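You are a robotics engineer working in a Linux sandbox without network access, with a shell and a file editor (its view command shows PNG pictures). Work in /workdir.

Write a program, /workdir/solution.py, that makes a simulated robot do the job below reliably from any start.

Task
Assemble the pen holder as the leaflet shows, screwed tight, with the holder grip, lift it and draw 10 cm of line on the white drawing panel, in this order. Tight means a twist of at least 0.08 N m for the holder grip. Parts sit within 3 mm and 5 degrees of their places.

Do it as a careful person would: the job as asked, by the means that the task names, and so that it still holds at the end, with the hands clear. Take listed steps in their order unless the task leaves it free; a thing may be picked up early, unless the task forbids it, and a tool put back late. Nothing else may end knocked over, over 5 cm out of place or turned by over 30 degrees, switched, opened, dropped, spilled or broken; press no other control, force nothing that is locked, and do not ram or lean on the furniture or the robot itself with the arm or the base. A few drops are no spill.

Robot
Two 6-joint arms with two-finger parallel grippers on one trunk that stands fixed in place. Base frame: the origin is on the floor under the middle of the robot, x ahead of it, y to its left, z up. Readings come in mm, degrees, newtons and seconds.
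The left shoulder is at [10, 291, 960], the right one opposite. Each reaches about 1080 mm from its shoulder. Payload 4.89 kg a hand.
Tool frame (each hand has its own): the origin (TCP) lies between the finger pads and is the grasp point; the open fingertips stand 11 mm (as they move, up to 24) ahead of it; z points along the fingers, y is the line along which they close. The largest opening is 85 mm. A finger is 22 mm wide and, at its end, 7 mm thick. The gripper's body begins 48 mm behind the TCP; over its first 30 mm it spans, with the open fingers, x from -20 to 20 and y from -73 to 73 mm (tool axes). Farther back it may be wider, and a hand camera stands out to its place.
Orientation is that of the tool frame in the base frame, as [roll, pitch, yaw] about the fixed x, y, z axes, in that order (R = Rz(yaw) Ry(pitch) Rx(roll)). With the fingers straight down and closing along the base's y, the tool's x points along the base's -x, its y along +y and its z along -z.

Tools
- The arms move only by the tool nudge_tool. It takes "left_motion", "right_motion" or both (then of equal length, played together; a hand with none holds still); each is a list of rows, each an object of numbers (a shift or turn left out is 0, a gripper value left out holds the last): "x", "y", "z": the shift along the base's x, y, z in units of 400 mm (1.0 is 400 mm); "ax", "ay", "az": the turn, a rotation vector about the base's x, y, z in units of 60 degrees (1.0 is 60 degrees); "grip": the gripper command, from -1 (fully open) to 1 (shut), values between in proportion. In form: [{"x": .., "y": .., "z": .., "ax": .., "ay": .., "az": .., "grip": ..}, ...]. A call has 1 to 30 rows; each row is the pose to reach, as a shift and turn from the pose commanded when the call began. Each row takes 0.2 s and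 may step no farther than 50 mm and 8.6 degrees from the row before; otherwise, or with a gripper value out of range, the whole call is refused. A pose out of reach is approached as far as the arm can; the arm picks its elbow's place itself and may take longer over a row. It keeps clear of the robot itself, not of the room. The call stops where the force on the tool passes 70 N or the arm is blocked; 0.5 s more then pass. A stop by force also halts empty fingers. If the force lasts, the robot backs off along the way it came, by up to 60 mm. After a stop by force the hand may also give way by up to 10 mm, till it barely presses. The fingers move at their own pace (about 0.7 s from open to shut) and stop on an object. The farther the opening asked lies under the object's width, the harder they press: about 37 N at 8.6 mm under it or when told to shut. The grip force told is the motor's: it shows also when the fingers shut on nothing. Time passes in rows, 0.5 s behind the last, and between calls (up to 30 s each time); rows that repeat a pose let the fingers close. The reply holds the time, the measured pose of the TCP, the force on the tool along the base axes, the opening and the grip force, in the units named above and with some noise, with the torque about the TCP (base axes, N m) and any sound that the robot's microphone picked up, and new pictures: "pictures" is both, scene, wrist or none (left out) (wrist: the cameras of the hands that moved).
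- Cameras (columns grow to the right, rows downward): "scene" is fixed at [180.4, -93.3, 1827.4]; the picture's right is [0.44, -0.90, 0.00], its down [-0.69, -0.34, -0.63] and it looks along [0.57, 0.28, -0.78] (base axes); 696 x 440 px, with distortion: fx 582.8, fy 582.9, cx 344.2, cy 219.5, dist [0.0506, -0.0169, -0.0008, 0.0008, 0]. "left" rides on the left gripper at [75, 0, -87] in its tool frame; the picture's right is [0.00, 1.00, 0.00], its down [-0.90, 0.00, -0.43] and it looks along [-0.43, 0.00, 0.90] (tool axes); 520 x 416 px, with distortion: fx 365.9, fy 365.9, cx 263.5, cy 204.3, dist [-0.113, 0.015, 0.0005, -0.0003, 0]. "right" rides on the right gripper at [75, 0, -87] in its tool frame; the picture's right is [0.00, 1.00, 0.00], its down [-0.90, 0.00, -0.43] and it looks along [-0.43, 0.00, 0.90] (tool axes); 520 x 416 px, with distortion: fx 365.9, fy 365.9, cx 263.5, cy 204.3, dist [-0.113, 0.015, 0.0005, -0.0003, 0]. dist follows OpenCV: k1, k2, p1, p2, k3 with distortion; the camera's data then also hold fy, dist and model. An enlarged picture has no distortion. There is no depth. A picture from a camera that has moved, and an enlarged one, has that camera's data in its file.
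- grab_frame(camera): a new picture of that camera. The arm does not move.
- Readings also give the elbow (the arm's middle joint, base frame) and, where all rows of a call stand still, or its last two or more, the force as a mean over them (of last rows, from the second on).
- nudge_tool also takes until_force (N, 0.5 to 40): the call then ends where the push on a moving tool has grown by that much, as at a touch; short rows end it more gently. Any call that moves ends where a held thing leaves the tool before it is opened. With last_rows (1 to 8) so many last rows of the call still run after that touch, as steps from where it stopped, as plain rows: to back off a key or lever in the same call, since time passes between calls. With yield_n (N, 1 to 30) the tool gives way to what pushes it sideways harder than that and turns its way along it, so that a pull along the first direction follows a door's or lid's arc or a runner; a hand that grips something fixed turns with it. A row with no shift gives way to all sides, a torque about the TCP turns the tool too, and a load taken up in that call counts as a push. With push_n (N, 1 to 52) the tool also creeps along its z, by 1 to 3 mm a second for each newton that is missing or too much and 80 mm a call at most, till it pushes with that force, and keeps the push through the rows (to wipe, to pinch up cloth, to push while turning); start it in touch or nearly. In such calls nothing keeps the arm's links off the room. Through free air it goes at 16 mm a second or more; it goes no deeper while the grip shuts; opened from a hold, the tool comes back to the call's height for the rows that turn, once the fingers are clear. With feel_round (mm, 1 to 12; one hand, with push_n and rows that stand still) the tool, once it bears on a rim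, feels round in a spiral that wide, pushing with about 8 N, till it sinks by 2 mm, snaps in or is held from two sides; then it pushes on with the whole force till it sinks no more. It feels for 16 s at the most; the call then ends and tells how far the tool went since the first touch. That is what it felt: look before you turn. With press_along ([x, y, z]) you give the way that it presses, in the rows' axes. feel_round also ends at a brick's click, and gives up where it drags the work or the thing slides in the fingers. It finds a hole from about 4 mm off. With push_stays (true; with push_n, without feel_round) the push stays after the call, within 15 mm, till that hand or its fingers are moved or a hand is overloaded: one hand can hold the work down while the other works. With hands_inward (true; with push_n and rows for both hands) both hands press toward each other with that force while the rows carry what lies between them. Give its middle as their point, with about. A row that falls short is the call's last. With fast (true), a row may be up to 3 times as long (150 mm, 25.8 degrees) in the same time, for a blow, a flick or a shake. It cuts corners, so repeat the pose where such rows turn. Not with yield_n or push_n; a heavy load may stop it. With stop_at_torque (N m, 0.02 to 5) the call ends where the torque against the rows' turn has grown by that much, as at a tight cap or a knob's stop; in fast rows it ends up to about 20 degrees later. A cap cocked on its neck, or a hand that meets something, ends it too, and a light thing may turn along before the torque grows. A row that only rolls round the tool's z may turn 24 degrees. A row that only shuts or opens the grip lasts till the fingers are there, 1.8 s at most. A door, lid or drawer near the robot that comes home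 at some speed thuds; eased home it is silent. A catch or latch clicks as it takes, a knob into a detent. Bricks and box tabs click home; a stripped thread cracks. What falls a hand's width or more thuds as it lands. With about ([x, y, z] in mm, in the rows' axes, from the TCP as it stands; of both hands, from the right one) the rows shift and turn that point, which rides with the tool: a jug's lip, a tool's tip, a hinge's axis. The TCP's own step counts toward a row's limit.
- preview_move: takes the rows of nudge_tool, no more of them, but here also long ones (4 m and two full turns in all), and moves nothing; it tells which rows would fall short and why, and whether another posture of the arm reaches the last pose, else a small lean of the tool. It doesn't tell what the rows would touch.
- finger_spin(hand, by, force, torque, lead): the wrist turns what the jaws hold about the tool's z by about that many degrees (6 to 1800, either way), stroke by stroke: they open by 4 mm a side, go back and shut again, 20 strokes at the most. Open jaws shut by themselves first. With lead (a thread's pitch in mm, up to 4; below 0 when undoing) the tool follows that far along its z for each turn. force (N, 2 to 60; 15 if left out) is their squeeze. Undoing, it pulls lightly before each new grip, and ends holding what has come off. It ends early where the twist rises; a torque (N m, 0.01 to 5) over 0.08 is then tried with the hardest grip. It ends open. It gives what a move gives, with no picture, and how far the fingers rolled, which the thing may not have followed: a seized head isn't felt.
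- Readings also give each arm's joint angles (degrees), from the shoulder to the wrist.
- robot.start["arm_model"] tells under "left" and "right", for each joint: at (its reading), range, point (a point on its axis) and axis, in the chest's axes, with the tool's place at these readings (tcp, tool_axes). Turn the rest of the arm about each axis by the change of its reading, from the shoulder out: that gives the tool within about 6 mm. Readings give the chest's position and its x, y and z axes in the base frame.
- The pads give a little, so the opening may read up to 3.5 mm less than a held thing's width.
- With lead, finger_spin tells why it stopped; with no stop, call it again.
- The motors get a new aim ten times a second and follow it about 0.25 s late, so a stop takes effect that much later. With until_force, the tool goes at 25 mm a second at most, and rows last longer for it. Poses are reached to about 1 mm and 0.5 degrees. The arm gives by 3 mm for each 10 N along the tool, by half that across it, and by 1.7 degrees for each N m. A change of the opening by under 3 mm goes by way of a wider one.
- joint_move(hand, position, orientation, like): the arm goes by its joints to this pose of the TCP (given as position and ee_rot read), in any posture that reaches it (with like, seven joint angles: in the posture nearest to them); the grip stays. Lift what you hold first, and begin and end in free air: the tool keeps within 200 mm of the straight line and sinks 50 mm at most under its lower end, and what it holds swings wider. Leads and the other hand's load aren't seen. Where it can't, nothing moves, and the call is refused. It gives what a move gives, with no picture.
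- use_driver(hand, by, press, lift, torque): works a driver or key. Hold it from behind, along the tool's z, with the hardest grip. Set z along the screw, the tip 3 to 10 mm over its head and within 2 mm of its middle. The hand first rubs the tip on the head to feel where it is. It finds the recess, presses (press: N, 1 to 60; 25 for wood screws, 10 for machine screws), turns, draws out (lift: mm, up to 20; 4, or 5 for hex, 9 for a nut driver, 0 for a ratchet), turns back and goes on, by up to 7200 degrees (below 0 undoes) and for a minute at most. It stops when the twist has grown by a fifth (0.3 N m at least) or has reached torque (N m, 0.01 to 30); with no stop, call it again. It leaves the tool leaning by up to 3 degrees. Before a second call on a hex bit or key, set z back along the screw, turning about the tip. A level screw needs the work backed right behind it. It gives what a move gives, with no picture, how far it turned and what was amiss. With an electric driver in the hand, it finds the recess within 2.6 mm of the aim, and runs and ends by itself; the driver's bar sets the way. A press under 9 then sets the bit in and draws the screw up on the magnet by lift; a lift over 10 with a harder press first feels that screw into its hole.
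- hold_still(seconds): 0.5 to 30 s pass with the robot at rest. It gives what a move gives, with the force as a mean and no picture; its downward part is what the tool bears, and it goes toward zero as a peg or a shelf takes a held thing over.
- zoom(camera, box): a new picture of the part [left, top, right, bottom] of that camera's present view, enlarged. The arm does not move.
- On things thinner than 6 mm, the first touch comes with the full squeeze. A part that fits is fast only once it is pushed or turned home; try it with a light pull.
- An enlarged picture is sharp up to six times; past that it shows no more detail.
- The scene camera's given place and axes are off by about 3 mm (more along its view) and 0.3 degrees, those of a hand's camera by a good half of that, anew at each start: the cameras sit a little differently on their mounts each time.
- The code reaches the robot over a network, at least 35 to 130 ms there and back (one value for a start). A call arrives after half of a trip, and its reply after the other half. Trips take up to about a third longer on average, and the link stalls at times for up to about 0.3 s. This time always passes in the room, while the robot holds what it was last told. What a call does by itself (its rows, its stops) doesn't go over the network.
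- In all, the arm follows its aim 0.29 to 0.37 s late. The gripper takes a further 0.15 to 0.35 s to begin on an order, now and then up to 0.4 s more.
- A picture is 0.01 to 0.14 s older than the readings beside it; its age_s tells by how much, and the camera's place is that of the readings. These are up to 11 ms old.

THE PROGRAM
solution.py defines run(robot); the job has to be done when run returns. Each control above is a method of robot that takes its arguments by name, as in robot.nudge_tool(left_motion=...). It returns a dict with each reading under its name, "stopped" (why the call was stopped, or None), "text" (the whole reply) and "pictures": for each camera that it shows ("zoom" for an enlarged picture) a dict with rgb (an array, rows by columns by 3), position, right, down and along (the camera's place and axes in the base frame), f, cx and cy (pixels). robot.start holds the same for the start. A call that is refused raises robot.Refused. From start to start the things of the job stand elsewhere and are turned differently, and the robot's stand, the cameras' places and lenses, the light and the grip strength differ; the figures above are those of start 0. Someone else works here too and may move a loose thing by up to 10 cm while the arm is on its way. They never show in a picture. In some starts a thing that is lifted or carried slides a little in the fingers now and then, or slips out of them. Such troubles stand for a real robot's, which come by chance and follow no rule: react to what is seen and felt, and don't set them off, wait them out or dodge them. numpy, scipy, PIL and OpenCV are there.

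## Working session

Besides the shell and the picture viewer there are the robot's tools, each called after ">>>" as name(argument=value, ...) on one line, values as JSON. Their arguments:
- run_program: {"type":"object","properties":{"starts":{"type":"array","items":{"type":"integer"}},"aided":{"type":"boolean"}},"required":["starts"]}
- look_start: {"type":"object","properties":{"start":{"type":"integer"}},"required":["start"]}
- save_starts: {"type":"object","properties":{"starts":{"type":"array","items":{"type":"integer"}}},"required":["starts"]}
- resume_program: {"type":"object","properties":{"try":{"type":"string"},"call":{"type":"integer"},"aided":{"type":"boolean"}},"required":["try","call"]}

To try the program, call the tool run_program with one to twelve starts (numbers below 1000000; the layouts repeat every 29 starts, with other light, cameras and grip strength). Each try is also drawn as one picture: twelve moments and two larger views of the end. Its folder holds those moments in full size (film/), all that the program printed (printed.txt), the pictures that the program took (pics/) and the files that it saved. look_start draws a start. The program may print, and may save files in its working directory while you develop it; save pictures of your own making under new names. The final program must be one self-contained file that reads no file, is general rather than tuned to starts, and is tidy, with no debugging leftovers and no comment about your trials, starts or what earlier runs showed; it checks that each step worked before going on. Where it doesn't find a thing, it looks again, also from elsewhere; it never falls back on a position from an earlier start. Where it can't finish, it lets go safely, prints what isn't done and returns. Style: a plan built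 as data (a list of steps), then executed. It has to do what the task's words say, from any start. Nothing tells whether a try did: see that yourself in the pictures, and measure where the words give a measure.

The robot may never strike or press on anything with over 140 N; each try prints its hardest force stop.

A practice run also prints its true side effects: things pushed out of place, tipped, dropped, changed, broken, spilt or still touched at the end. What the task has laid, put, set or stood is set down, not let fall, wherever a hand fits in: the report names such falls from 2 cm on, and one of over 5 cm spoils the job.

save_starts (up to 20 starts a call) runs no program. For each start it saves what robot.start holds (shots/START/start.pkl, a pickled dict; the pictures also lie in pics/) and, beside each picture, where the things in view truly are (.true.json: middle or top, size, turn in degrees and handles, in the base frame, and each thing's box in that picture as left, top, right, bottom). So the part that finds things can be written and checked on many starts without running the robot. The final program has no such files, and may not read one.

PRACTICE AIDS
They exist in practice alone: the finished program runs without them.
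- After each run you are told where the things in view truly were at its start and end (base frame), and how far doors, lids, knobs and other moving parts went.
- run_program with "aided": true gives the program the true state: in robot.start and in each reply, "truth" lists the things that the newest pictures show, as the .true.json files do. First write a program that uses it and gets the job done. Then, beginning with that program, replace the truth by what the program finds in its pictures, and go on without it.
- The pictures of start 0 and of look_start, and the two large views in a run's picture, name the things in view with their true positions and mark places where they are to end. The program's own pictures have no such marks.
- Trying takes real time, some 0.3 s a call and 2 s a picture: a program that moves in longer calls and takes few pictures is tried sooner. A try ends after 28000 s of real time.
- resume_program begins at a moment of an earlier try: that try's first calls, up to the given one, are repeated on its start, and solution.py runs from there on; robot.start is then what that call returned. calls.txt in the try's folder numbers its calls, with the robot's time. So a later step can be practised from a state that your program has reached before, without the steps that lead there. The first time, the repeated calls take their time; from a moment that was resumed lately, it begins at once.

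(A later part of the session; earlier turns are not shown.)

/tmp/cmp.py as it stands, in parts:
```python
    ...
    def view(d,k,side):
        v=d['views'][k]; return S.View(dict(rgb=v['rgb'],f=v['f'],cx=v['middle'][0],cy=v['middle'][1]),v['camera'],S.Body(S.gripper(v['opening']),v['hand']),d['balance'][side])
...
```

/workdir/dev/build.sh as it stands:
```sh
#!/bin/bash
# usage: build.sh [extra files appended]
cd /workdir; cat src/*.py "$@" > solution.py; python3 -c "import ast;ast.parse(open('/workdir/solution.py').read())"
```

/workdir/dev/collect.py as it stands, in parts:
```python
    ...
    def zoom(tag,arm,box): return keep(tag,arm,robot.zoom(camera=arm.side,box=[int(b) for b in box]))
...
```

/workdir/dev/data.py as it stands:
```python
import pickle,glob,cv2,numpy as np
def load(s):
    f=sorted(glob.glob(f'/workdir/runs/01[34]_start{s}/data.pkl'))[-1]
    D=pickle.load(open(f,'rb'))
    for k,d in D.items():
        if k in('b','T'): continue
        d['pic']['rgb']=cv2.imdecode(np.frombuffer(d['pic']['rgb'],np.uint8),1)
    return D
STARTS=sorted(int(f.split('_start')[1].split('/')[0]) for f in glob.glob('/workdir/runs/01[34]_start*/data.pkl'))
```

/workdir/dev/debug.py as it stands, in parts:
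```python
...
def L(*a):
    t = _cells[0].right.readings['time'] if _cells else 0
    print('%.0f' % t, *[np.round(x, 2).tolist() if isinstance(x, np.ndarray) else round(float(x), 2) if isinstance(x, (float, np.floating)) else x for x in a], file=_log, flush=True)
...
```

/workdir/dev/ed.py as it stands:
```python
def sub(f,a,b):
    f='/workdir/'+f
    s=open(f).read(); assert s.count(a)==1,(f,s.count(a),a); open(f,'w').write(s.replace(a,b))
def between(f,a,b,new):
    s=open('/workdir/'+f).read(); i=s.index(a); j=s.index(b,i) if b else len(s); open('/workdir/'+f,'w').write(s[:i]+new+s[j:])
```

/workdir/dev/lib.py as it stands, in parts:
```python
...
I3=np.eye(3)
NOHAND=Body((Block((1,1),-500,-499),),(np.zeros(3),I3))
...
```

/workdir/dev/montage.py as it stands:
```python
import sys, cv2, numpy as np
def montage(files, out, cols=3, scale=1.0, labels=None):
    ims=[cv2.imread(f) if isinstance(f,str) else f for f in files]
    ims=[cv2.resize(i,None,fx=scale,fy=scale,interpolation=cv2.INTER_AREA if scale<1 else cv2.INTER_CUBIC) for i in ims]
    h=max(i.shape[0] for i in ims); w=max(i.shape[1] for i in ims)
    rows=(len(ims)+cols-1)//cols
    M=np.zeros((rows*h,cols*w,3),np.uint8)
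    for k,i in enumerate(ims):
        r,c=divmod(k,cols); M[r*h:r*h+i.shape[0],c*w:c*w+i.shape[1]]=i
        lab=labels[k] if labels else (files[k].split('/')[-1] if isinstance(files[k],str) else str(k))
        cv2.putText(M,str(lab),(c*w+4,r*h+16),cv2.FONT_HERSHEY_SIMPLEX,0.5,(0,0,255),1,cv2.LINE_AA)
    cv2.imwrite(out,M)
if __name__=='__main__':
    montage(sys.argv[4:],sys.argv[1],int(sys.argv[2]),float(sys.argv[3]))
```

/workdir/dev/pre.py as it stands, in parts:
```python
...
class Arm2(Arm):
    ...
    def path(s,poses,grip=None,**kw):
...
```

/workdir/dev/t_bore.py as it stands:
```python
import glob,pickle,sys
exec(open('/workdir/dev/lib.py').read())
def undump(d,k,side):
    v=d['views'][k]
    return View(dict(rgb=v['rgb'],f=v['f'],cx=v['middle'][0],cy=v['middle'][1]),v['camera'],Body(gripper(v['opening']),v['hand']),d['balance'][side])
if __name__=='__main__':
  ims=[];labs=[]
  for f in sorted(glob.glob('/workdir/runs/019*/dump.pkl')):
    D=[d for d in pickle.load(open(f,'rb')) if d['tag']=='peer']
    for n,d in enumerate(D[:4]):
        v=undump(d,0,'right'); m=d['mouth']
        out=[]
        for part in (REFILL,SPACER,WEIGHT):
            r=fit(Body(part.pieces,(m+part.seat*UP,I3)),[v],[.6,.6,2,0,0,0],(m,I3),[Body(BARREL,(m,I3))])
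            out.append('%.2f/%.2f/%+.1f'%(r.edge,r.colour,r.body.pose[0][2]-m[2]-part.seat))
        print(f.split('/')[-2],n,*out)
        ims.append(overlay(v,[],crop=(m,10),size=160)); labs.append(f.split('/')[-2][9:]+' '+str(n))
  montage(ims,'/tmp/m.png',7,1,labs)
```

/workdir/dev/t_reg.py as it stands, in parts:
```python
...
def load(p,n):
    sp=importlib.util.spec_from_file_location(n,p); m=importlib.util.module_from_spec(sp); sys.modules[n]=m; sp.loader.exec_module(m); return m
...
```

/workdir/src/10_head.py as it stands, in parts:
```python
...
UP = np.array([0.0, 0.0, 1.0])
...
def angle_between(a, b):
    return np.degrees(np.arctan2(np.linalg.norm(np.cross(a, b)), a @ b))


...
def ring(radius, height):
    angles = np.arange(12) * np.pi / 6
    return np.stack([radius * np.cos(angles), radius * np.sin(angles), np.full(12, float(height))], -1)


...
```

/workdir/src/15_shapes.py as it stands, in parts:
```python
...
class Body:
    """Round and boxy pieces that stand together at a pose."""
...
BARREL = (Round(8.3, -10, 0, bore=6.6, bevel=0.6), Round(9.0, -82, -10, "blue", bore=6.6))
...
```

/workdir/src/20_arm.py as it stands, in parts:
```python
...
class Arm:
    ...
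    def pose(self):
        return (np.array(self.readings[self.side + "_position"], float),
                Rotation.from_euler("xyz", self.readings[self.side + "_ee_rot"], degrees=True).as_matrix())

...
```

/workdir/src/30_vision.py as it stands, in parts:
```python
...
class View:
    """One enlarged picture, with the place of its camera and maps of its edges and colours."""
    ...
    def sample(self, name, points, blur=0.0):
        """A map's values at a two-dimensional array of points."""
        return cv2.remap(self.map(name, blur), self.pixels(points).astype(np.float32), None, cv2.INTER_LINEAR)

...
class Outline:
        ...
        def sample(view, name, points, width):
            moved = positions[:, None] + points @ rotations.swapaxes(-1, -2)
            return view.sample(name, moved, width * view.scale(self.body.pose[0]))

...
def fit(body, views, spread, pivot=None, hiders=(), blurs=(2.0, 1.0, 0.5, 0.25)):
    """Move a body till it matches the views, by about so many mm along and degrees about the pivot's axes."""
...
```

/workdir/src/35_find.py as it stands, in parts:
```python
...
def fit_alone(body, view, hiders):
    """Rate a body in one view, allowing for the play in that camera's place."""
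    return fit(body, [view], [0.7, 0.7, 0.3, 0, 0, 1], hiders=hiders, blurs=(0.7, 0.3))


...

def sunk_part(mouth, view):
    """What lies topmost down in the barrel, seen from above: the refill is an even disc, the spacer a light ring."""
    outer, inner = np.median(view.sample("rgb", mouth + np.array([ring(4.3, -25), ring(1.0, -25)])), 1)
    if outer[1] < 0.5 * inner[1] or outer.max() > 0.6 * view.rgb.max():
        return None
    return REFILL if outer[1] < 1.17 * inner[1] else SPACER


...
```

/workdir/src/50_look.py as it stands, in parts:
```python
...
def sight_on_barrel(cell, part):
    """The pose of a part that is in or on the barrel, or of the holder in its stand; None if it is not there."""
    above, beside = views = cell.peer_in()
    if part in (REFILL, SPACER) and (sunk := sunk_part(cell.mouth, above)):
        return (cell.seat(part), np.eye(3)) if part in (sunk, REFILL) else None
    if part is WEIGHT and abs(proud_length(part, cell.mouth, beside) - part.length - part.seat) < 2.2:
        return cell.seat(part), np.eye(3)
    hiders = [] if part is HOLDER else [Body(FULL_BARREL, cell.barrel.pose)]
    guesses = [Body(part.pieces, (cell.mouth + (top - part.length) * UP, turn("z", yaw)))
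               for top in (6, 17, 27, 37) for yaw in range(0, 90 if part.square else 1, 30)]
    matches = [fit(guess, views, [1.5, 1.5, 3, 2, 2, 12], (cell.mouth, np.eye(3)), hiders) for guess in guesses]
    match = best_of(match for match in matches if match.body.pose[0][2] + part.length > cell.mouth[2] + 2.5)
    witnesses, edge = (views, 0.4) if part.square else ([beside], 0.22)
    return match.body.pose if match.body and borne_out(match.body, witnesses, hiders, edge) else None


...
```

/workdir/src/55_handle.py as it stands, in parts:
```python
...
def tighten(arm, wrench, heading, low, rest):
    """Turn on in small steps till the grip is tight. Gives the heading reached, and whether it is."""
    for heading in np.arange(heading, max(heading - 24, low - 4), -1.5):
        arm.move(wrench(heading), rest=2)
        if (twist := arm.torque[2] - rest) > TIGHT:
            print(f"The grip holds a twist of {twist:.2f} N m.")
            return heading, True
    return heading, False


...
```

View /tmp/m.png

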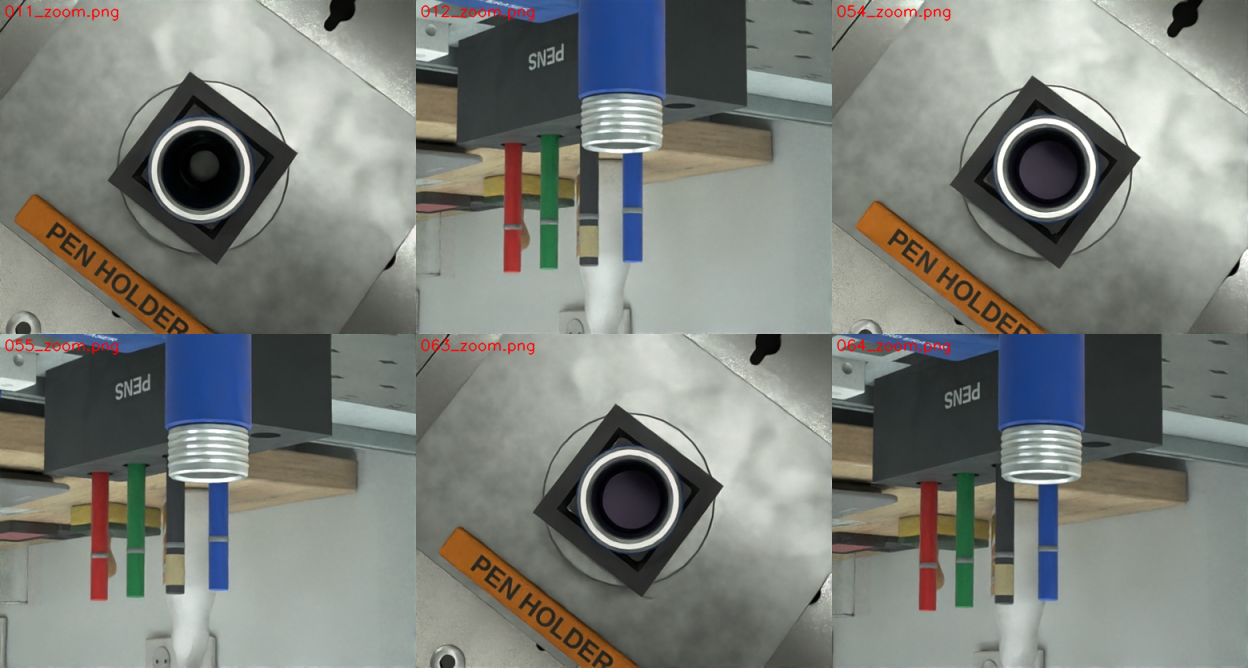

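View /tmp/m2.png

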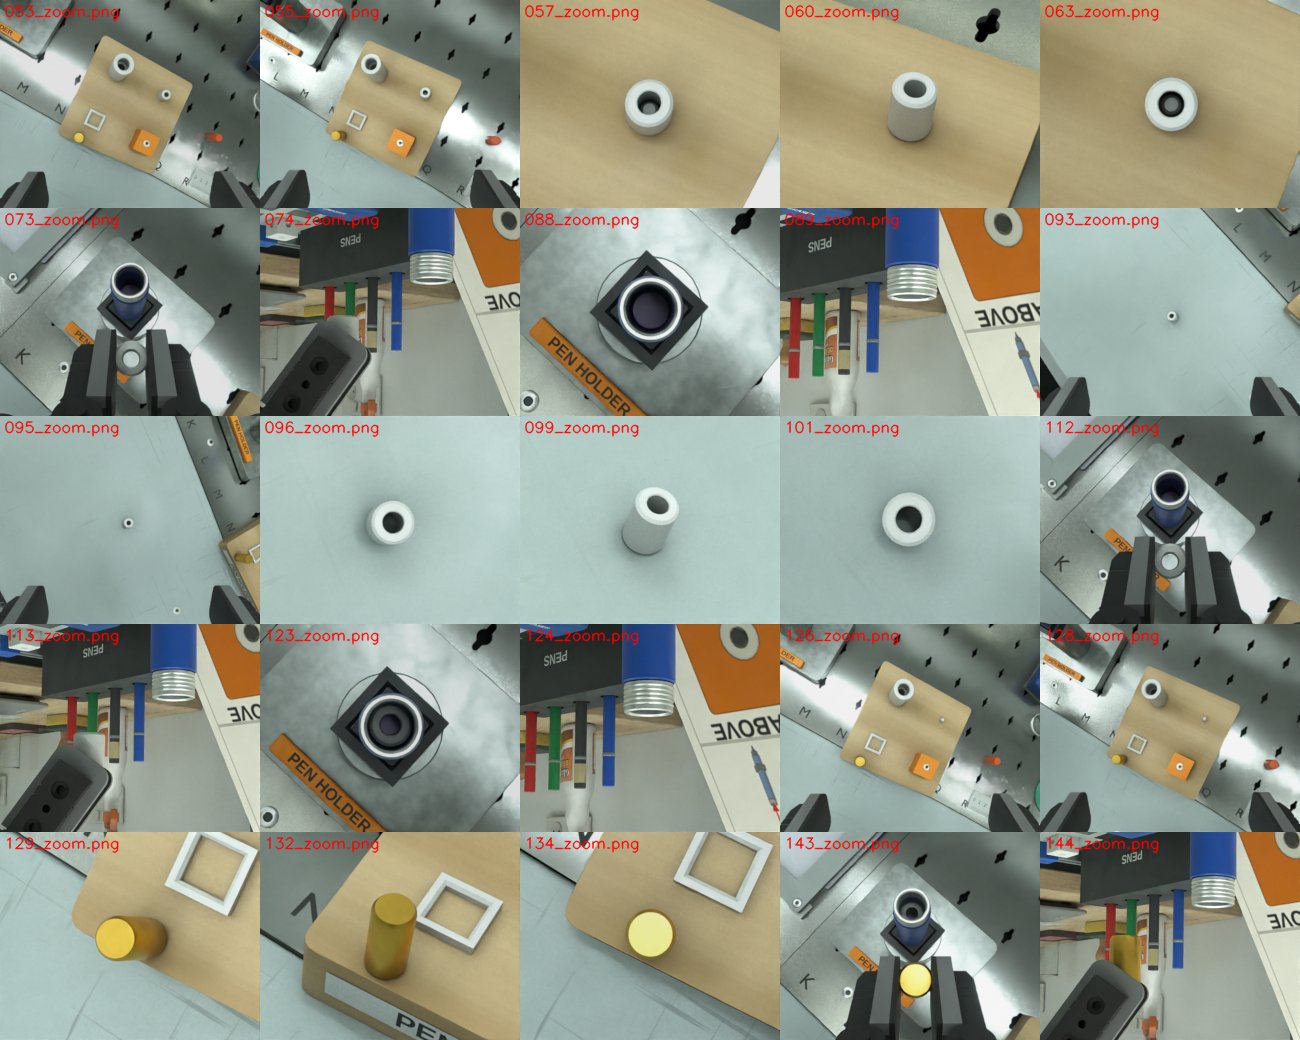

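```bash
cd /workdir && cat runs/039_start215/pics/054_zoom.json; echo; cat dev/t_bore2.py; cat dev/lib.py | head -60
```

```text
{"position": [840.3, -22.3, 1232.7], "right": [0.6006, -0.7994, 0.0003], "down": [-0.7887, -0.5926, -0.1636], "along": [0.1309, 0.098, -0.9866], "f": 1552.8, "cx": 272.9, "cy": -37.0, "age_s": 0.014}
exec(open('/workdir/dev/t_bore.py').read().split("if __name__")[0])
rows=[]
for f in sorted(glob.glob(sys.argv[1])):
    D=[d for d in pickle.load(open(f,'rb')) if d['tag']=='peer']
    for n,d in enumerate(D[:4]):
        v=undump(d,0,'right'); m=d['mouth']
        def at(r,z):
            p=m+Round(1,0,0).on(r,np.arange(24)*np.pi/12,z)
            px=v.pixels(p).round().astype(int)
            return np.median(v.hsv[px[:,1],px[:,0]],0)
        a,b,c=at(4.3,-35),at(4.1,-19),at(7.6,0)
        rows.append((n,f.split('/')[-2][4:],'refill ring',a.round(2),'spacer ring',b.round(2),'rim',c.round(2)))
for r in sorted(rows,key=lambda r:r[0]): print(*r)
import glob,sys
sys.path.insert(0,'/workdir/dev')
exec(''.join(open(f).read() for f in sorted(glob.glob('/workdir/src/*.py'))))
from data import load,STARTS
from montage import montage
def mkview(d,mount=None,balance=(1,1,1)):
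    mount=mount or (CAMERA_AT,CAMERA_AXES)
    return View(d['pic'],compose(d['pose'],mount),Body(gripper(d['w']),d['pose']),balance)
def overlay(view,bodies,hiders=(),crop=None,size=None,img=None):
    im=np.ascontiguousarray((view.rgb if img is None else img)[...,::-1].astype(np.uint8)); k=1; o=np.zeros(2)
    if crop is not None:
        c,r=crop; o=view.pixels(c)-r*view.scale(c); k=size/(2*r*view.scale(c))
        im=cv2.warpAffine(im,np.array([[k,0,-k*o[0]],[0,k,-k*o[1]]]),(size,size),flags=cv2.INTER_CUBIC)
    for b in bodies:
        for v,pts,n,l in Outline(b,[view],hiders).edges:
            for q in (view.pixels(b.pose[0]+pts@b.pose[1].T)-o)*k:
                cv2.circle(im,tuple(int(round(x*16)) for x in q),16,(0,255,0),-1,cv2.LINE_AA,4)
    return im
I3=np.eye(3)
NOHAND=Body((Block((1,1),-500,-499),),(np.zeros(3),I3))
_mc={}
def mounts(s,D):
    import os,pickle
    f=f'/tmp/mount{s}.pkl'
    if not os.path.exists(f):
        out={}
        for side in ('left','right'):
            v=View(D['survey_'+side]['pic'],(CAMERA_AT,CAMERA_AXES),NOHAND,(1,1,1))
            m=fit(Body(OPEN_PADS,(np.zeros(3),I3)),[v],[2,2,3,.1,.1,.1],pivot=(CAMERA_AT,I3))
            px=v.rgb.reshape(-1,3); px=px[(px.max(1)<245)&(px.min(1)>40)]
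            g=np.exp(-np.median(np.log(px/px[:,1:2]),0))
            out[side]=(compose(inverse(m.body.pose),(CAMERA_AT,CAMERA_AXES)),g)
        pickle.dump(out,open(f,'wb'))
    return pickle.load(open(f,'rb'))
def views(s):
    D=load(s); M=mounts(s,D)
    return D,{k:mkview(d,*M[d['side']]) for k,d in D.items() if k not in('b','T')}
NAMES={'refill':REFILL,'spacer':SPACER,'weight':WEIGHT,'grip':GRIP}
```

```bash
cd /workdir && cat dev/t_bore.py | head -30; grep -n "peer" dev/debug.py; cat > dev/t_bore3.py <<'EOF'
exec(open('/workdir/dev/lib.py').read())
import json,pickle
rows=[]
for d in sorted(glob.glob('/workdir/runs/0[23]*_start*')):
    run=int(d.split('/')[-1][:3])
    if run not in (24,26,36,37,38,39): continue
    n=0
    for j in sorted(glob.glob(d+'/pics/*zoom.json')):
        c=json.load(open(j))
        al=np.array(c['along']); pos=np.array(c['position'])
        if abs(al[2]+0.9866)<0.004 and abs(pos[2]-1231)<4 and 1500<c['f']<1650:
            rgb=cv2.imread(j[:-4]+'png')[...,::-1]
            R=np.column_stack([c['right'],c['down'],c['along']])
            ray=R@np.array([(260-c['cx'])/c['f'],(208-c['cy'])/c['f'],1])
            if angle_between(ray,-UP)>2.5: continue
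            mouth=pos+ray*(1036-pos[2])/ray[2]
            rows.append(dict(name=d.split('/')[-1],file=j[:-4]+'png',n=n,pic=dict(rgb=rgb,f=c['f'],cx=c['cx'],cy=c['cy']),cam=(pos,R),mouth=mouth)); n+=1
            if n>=4: break
pickle.dump(rows,open('/tmp/bores.pkl','wb')); print(len(rows))
ims=[];labs=[]
for r in rows:
    ims.append(np.ascontiguousarray(r['pic']['rgb'][208-80:208+80,260-80:260+80,::-1])); labs.append(r['name'][9:]+':'+str(r['n']))
montage(ims,'/tmp/m.png',20,0.45,labs)
EOF
python3 dev/t_bore3.py
```

```text
import glob,pickle,sys
exec(open('/workdir/dev/lib.py').read())
def undump(d,k,side):
    v=d['views'][k]
    return View(dict(rgb=v['rgb'],f=v['f'],cx=v['middle'][0],cy=v['middle'][1]),v['camera'],Body(gripper(v['opening']),v['hand']),d['balance'][side])
if __name__=='__main__':
  ims=[];labs=[]
  for f in sorted(glob.glob('/workdir/runs/019*/dump.pkl')):
    D=[d for d in pickle.load(open(f,'rb')) if d['tag']=='peer']
    for n,d in enumerate(D[:4]):
        v=undump(d,0,'right'); m=d['mouth']
        out=[]
        for part in (REFILL,SPACER,WEIGHT):
            r=fit(Body(part.pieces,(m+part.seat*UP,I3)),[v],[.6,.6,2,0,0,0],(m,I3),[Body(BARREL,(m,I3))])
            out.append('%.2f/%.2f/%+.1f'%(r.edge,r.colour,r.body.pose[0][2]-m[2]-part.seat))
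        print(f.split('/')[-2],n,*out)
        ims.append(overlay(v,[],crop=(m,10),size=160)); labs.append(f.split('/')[-2][9:]+' '+str(n))
  montage(ims,'/tmp/m.png',7,1,labs)
81:_wrap('peer_in', lambda r, cell: _keep('peer', r), Cell)
229
```

View /tmp/m.png

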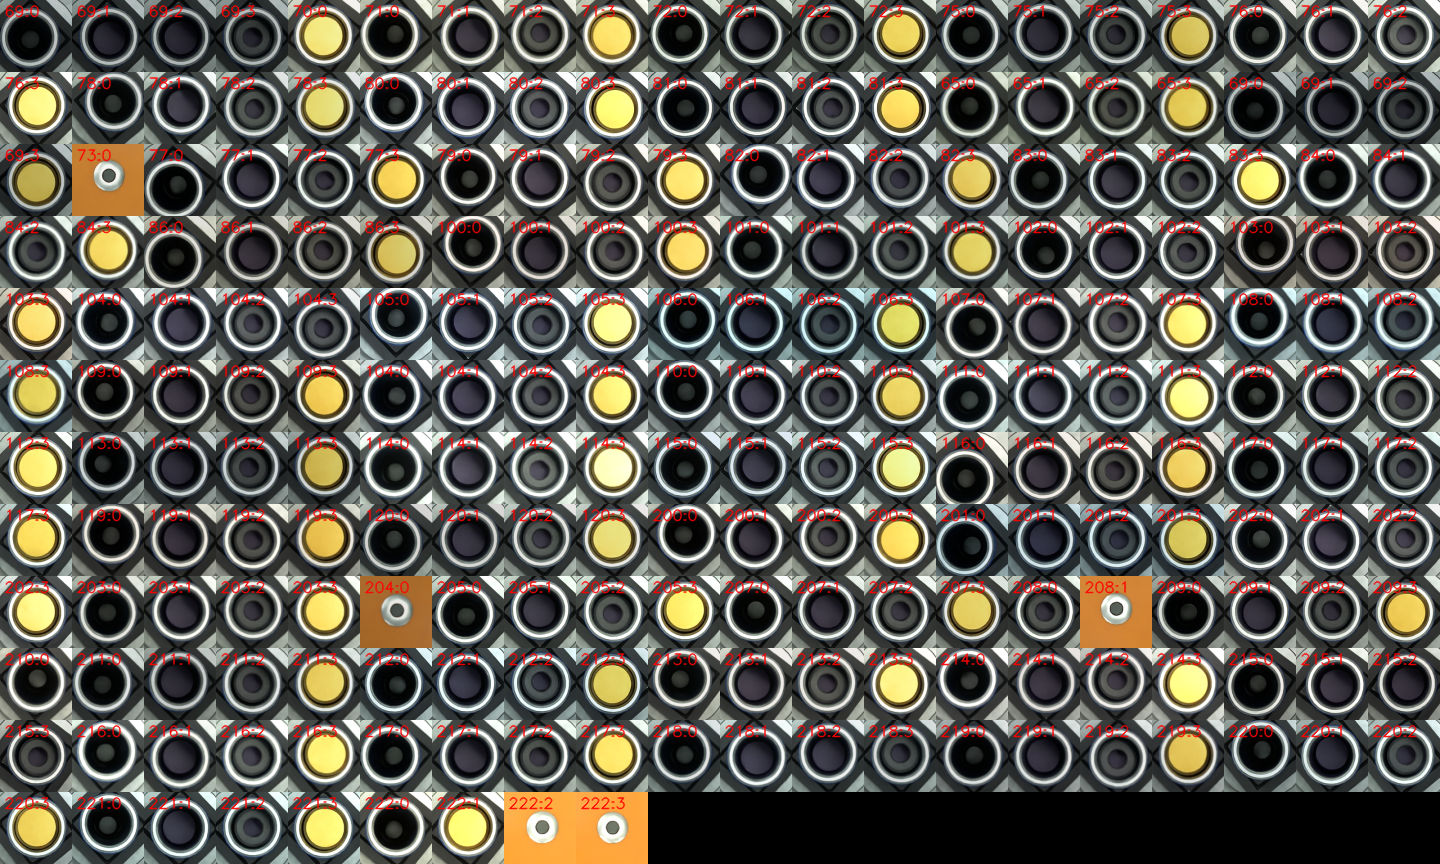

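```bash
cd /workdir && cat > dev/t_bore4.py <<'EOF'
exec(open('/workdir/dev/lib.py').read())
import pickle
rows=pickle.load(open('/tmp/bores.pkl','rb'))
out=[]
for r in rows:
    v=View(r['pic'],r['cam'],NOHAND,(1,1,1))
    b=Body(BARREL,(r['mouth'],I3))
    m=fit(b,[v],[1.5,1.5,0,0,0,0],blurs=(1.0,0.5,0.25))
    m1=fit_alone(b,v,())
    def feat(mouth,rad):
        o,i=np.median(v.sample('rgb',mouth+np.array([ring(rad,-25),ring(1.0,-25)])),1)
        return o[1]/i[1],o.max()/v.rgb.max()
    c=m.body.pose[0]
    out.append((r['name'],r['n'],np.linalg.norm(c-r['mouth']),m.edge,np.linalg.norm((m1.body.pose[0]-c)[:2]),*feat(r['mouth'],4.3),*feat(c,4.3),*feat(c,3.9)))
pickle.dump(out,open('/tmp/bore_feat.pkl','wb'))
for o in sorted(out,key=lambda o:o[9]):
    if o[10]<0.7: print(o[0],o[1],' '.join('%.2f'%x for x in o[2:]))
EOF
python3 dev/t_bore4.py > /tmp/bore.txt; wc -l /tmp/bore.txt; awk '$2==0' /tmp/bore.txt | tail -8; echo; awk '$2==1' /tmp/bore.txt | (head -8; echo ...; tail -6); awk '$2==1' /tmp/bore.txt | tail -6; echo; awk '$2==2' /tmp/bore.txt | head -12;  echo; echo by old ratio; awk '$2==1' /tmp/bore.txt | sort -k6 -n | head -5;  awk '$2==1' /tmp/bore.txt | sort -k6 -n | tail -3; awk '$2==2' /tmp/bore.txt | sort -k6 -n | head -8
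```

```text
173 /tmp/bore.txt
038_start202 0 0.28 0.91 0.12 0.12 0.03 0.11 0.03 0.11 0.03
036_start103 0 2.77 0.92 0.03 0.36 0.07 0.11 0.02 0.11 0.02
036_start104 0 0.79 0.92 0.38 0.13 0.04 0.10 0.03 0.11 0.03
037_start111 0 1.56 0.89 0.02 0.14 0.04 0.13 0.03 0.11 0.03
036_start105 0 2.51 0.93 0.03 0.30 0.10 0.14 0.05 0.12 0.04
037_start114 0 0.84 0.91 0.05 0.18 0.06 0.19 0.05 0.20 0.06
038_start204 0 2.98 0.18 1.56 2.27 0.74 0.66 0.68 0.67 0.68
038_start208 0 0.16 0.95 0.03 1.59 0.31 1.61 0.31 1.64 0.32

039_start218 1 0.32 0.94 0.13 0.77 0.23 0.82 0.24 0.85 0.25
036_start101 1 0.05 0.93 0.01 0.72 0.21 0.67 0.20 0.85 0.24
037_start113 1 0.44 0.95 0.28 0.77 0.19 0.82 0.20 0.86 0.21
024_start72 1 0.80 0.95 0.03 0.55 0.13 0.84 0.20 0.87 0.21
037_start119 1 0.36 0.92 0.11 0.65 0.15 0.82 0.19 0.87 0.20
037_start117 1 0.61 0.95 0.04 0.79 0.19 0.84 0.21 0.87 0.21
038_start200 1 0.51 0.95 0.03 0.78 0.20 0.84 0.21 0.88 0.22
039_start212 1 0.69 0.95 0.02 0.55 0.16 0.84 0.24 0.88 0.25
...
039_start215 1 0.92 0.94 0.15 0.38 0.11 0.90 0.22 0.93 0.23
039_start220 1 0.50 0.95 0.36 0.78 0.18 0.93 0.21 0.93 0.21
036_start104 1 0.28 0.95 0.19 0.93 0.30 0.92 0.29 0.93 0.29
024_start75 1 0.71 0.95 0.00 0.86 0.20 0.90 0.20 0.94 0.21
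036_start108 1 0.55 0.95 0.12 0.90 0.25 0.93 0.24 0.94 0.25
037_start112 1 0.50 0.95 0.25 0.91 0.24 0.92 0.24 0.94 0.25

039_start218 2 0.81 0.95 0.24 0.78 0.23 0.81 0.23 0.87 0.25
039_start215 2 1.00 0.95 0.15 0.43 0.11 0.88 0.20 0.90 0.20
024_start69 2 0.32 0.94 0.09 0.90 0.21 0.87 0.21 0.90 0.22
036_start105 2 0.53 0.94 0.74 1.54 0.38 1.45 0.37 1.48 0.38
036_start107 2 0.47 0.94 0.01 1.43 0.37 1.49 0.37 1.52 0.38
036_start102 2 0.26 0.93 0.19 1.61 0.33 1.58 0.32 1.52 0.31
036_start100 2 0.62 0.93 0.12 1.28 0.30 1.49 0.33 1.53 0.34
037_start104 2 0.38 0.93 0.01 1.58 0.36 1.49 0.34 1.53 0.35
026_start83 2 0.37 0.94 0.01 1.61 0.32 1.53 0.32 1.54 0.32
037_start115 2 0.28 0.94 0.02 1.54 0.37 1.55 0.37 1.55 0.36
038_start211 2 0.34 0.93 0.02 1.56 0.30 1.50 0.29 1.55 0.30
036_start104 2 0.16 0.94 0.05 1.52 0.36 1.52 0.36 1.55 0.37

by old ratio
038_start211 1 1.11 0.95 0.11 0.38 0.11 0.89 0.20 0.90 0.21
039_start215 1 0.92 0.94 0.15 0.38 0.11 0.90 0.22 0.93 0.23
026_start82 1 0.81 0.95 0.21 0.51 0.16 0.86 0.24 0.90 0.25
024_start78 1 1.03 0.95 0.02 0.52 0.17 0.89 0.25 0.92 0.26
024_start72 1 0.80 0.95 0.03 0.55 0.13 0.84 0.20 0.87 0.21
037_start104 1 0.56 0.95 0.01 0.91 0.28 0.87 0.28 0.89 0.28
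037_start112 1 0.50 0.95 0.25 0.91 0.24 0.92 0.24 0.94 0.25
036_start104 1 0.28 0.95 0.19 0.93 0.30 0.92 0.29 0.93 0.29
039_start215 2 1.00 0.95 0.15 0.43 0.11 0.88 0.20 0.90 0.20
039_start218 2 0.81 0.95 0.24 0.78 0.23 0.81 0.23 0.87 0.25
024_start69 2 0.32 0.94 0.09 0.90 0.21 0.87 0.21 0.90 0.22
036_start108 2 1.05 0.93 0.03 0.99 0.20 1.60 0.30 1.71 0.32
039_start214 2 1.10 0.95 0.23 1.15 0.26 1.56 0.34 1.59 0.35
036_start100 2 0.62 0.93 0.12 1.28 0.30 1.49 0.33 1.53 0.34
024_start81 2 0.73 0.95 0.09 1.30 0.28 1.56 0.33 1.58 0.33
024_start71 2 0.68 0.94 0.07 1.33 0.30 1.57 0.33 1.58 0.33
```

```bash
cd /workdir && python3 - <<'EOF'
import sys; sys.path.insert(0,'dev')
from ed import sub
sub('src/35_find.py','''def sunk_part(mouth, view):
    """What lies topmost down in the barrel, seen from above: the refill is an even disc, the spacer a light ring."""
    outer, inner = np.median(view.sample("rgb", mouth + np.array([ring(4.3, -25), ring(1.0, -25)])), 1)
''','''def sunk_part(barrel, view):
    """What lies topmost down in the barrel, seen from above: the refill is an even disc, the spacer a light ring."""
    mouth = fit(barrel, [view], [1.5, 1.5, 0, 0, 0, 0], blurs=(1.0, 0.5, 0.25)).body.pose[0]
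    outer, inner = np.median(view.sample("rgb", mouth + np.array([ring(3.9, -25), ring(1.0, -25)])), 1)
''')
sub('src/50_look.py','sunk_part(cell.mouth, above)','sunk_part(cell.barrel, above)')
EOF
grep -n "sunk_part" src/*.py dev/debug.py; grep -n "tighten" -B3 -A3 dev/debug.py | head -60; grep -h -B16 "tighten from" runs/037_start120/log.txt | cut -c1-200 | tail -20
```

```text
src/35_find.py:95:def sunk_part(barrel, view):
src/50_look.py:52:    if part in (REFILL, SPACER) and (sunk := sunk_part(cell.barrel, above)):
dev/debug.py:72:_wrap('sunk_part', lambda r, m, v: L('  sunk', r and r.name, np.median(v.sample('rgb', m + np.array([ring(4.3, -25), ring(1.0, -25)])), 1).round(), v.rgb.max()))
65-def _finit(self, *a): L('RAISE', *a); _fi(self, *a)
66-Failed.__init__ = _finit
67-_wrap('plan_strokes', lambda r, *a: L('strokes', *r))
68:_wrap('tighten', lambda r, arm, w, h, low, rest: L('tighten from', h, 'to', *r, 'rest', rest, 'T', arm.torque))
69-_wrap('sight_on_barrel', lambda r, cell, part: L('seated', part.name, r and (round(r[0][2] - cell.seat(part)[2], 1), round(angle_between(r[1][:, 2], UP), 1), round(bearing(r[1][:, 0]), 1)), 'true', _truth(part.name)))
70-_wrap('locate', lambda r, cell, part, *a: L('located', part.name, placed(r, part.middle), 'axis', r[1][:, 2], 'true', _truth(part.name)))
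71-_wrap('set_down', lambda r, cell, arm: L('set down', {p: v.round().tolist() for p, v in cell.left_at.items()}))
348   follow left True None short by [0.0, 0.13, 0.18] F [-1.4, 0.9, -0.2] T [-0.01, 0.02, -0.04] w 25.1 {'stop_at_torque': 0.1}
354   settled [-0.2, 0.17, -0.58]
361   follow left True None short by [0.1, -0.37, 0.51] F [0.2, 0.6, 0.5] T [0.02, 0.0, 0.01] w 25.1 {'stop_at_torque': 0.1}
366   settled [0.2, 0.27, 0.29]
370   follow left False stopped in row 4 (left hand): the torque grew by the amount asked; the commanded pose is now the measured one short by [-0.1, -0.07, -0.35] F [-0.3, -0.1, 0.1] T [0.02, -0.04, 
372   twist 0.02
373   twist -0.03
375   twist 0.12
376   twist 0.18
377   twist 0.12
379   twist 0.17
380   twist 0.14
382   twist 0.11
383   twist 0.14
384   twist 0.16
386   twist 0.42
386 tighten from -39.38 to -54.38 True rest 0.01 T [-0.02, -0.03, 0.42]
```

```bash
cd /workdir && for d in runs/037_start1{10,11,12,13,14,15,16,17,18,19}; do echo -n "${d##*_}: "; grep -h "twist\|tighten\|stopped in row.*torque" $d/log.txt | awk '{ if ($2=="twist") printf "%s ", $3; else if ($2=="tighten") printf "| "; else printf "STOP " }'; echo; done
```

```text
start110: STOP 0.03 0.01 0.0 0.11 0.12 0.18 0.16 0.14 0.11 0.27 | 
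start111: STOP 0.03 0.02 0.1 0.08 0.13 0.14 0.13 0.14 0.16 0.18 0.35 | 
start112: STOP 0.03 0.05 0.12 0.13 0.17 0.17 0.13 0.17 0.14 0.17 0.34 | 
start113: STOP -0.01 0.1 0.11 0.14 0.12 0.14 0.17 0.15 0.14 0.11 0.33 | 
start114: STOP -0.03 -0.01 0.08 0.11 0.17 0.15 0.13 0.17 0.16 0.21 | 
start115: STOP 0.0 0.01 0.15 0.14 0.12 0.14 0.15 0.15 0.13 0.16 0.35 | 
start116: STOP 0.0 0.04 0.03 0.14 0.18 0.13 0.09 0.13 0.14 0.16 0.3 | 
start117: STOP -0.03 0.13 0.13 0.17 0.15 0.16 0.14 0.16 0.22 0.25 | 
start118: STOP -0.03 0.06 0.12 0.14 0.14 0.14 0.15 0.13 0.18 0.16 0.27 | 
start119: STOP 0.0 0.02 0.14 0.14 0.17 0.15 0.14 0.18 0.37 | 
```

```bash
cd /workdir && python3 - <<'EOF'
import sys; sys.path.insert(0,'dev')
from ed import sub
sub('src/55_handle.py','max(heading - 24, low - 4), -1.5)','max(heading - 24, low - 4), -1.0)')
sub('dev/debug.py',"""lambda r, m, v: L('  sunk', r and r.name, np.median(v.sample('rgb', m + np.array([ring(4.3, -25), ring(1.0, -25)])), 1).round(), v.rgb.max()))""","""lambda r, b, v: L('  sunk', r and r.name))""")
EOF
dev/build.sh && diff solution.py dev/final_v2.py; cp solution.py dev/final_v3.py
```

```text
739c739
< def sunk_part(barrel, view):
---
> def sunk_part(mouth, view):
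741,742c741
<     mouth = fit(barrel, [view], [1.5, 1.5, 0, 0, 0, 0], blurs=(1.0, 0.5, 0.25)).body.pose[0]
<     outer, inner = np.median(view.sample("rgb", mouth + np.array([ring(3.9, -25), ring(1.0, -25)])), 1)
---
>     outer, inner = np.median(view.sample("rgb", mouth + np.array([ring(4.3, -25), ring(1.0, -25)])), 1)
1147c1146
<     if part in (REFILL, SPACER) and (sunk := sunk_part(cell.barrel, above)):
---
>     if part in (REFILL, SPACER) and (sunk := sunk_part(cell.mouth, above)):
1407c1406
<     for heading in np.arange(heading, max(heading - 24, low - 4), -1.0):
---
>     for heading in np.arange(heading, max(heading - 24, low - 4), -1.5):
```

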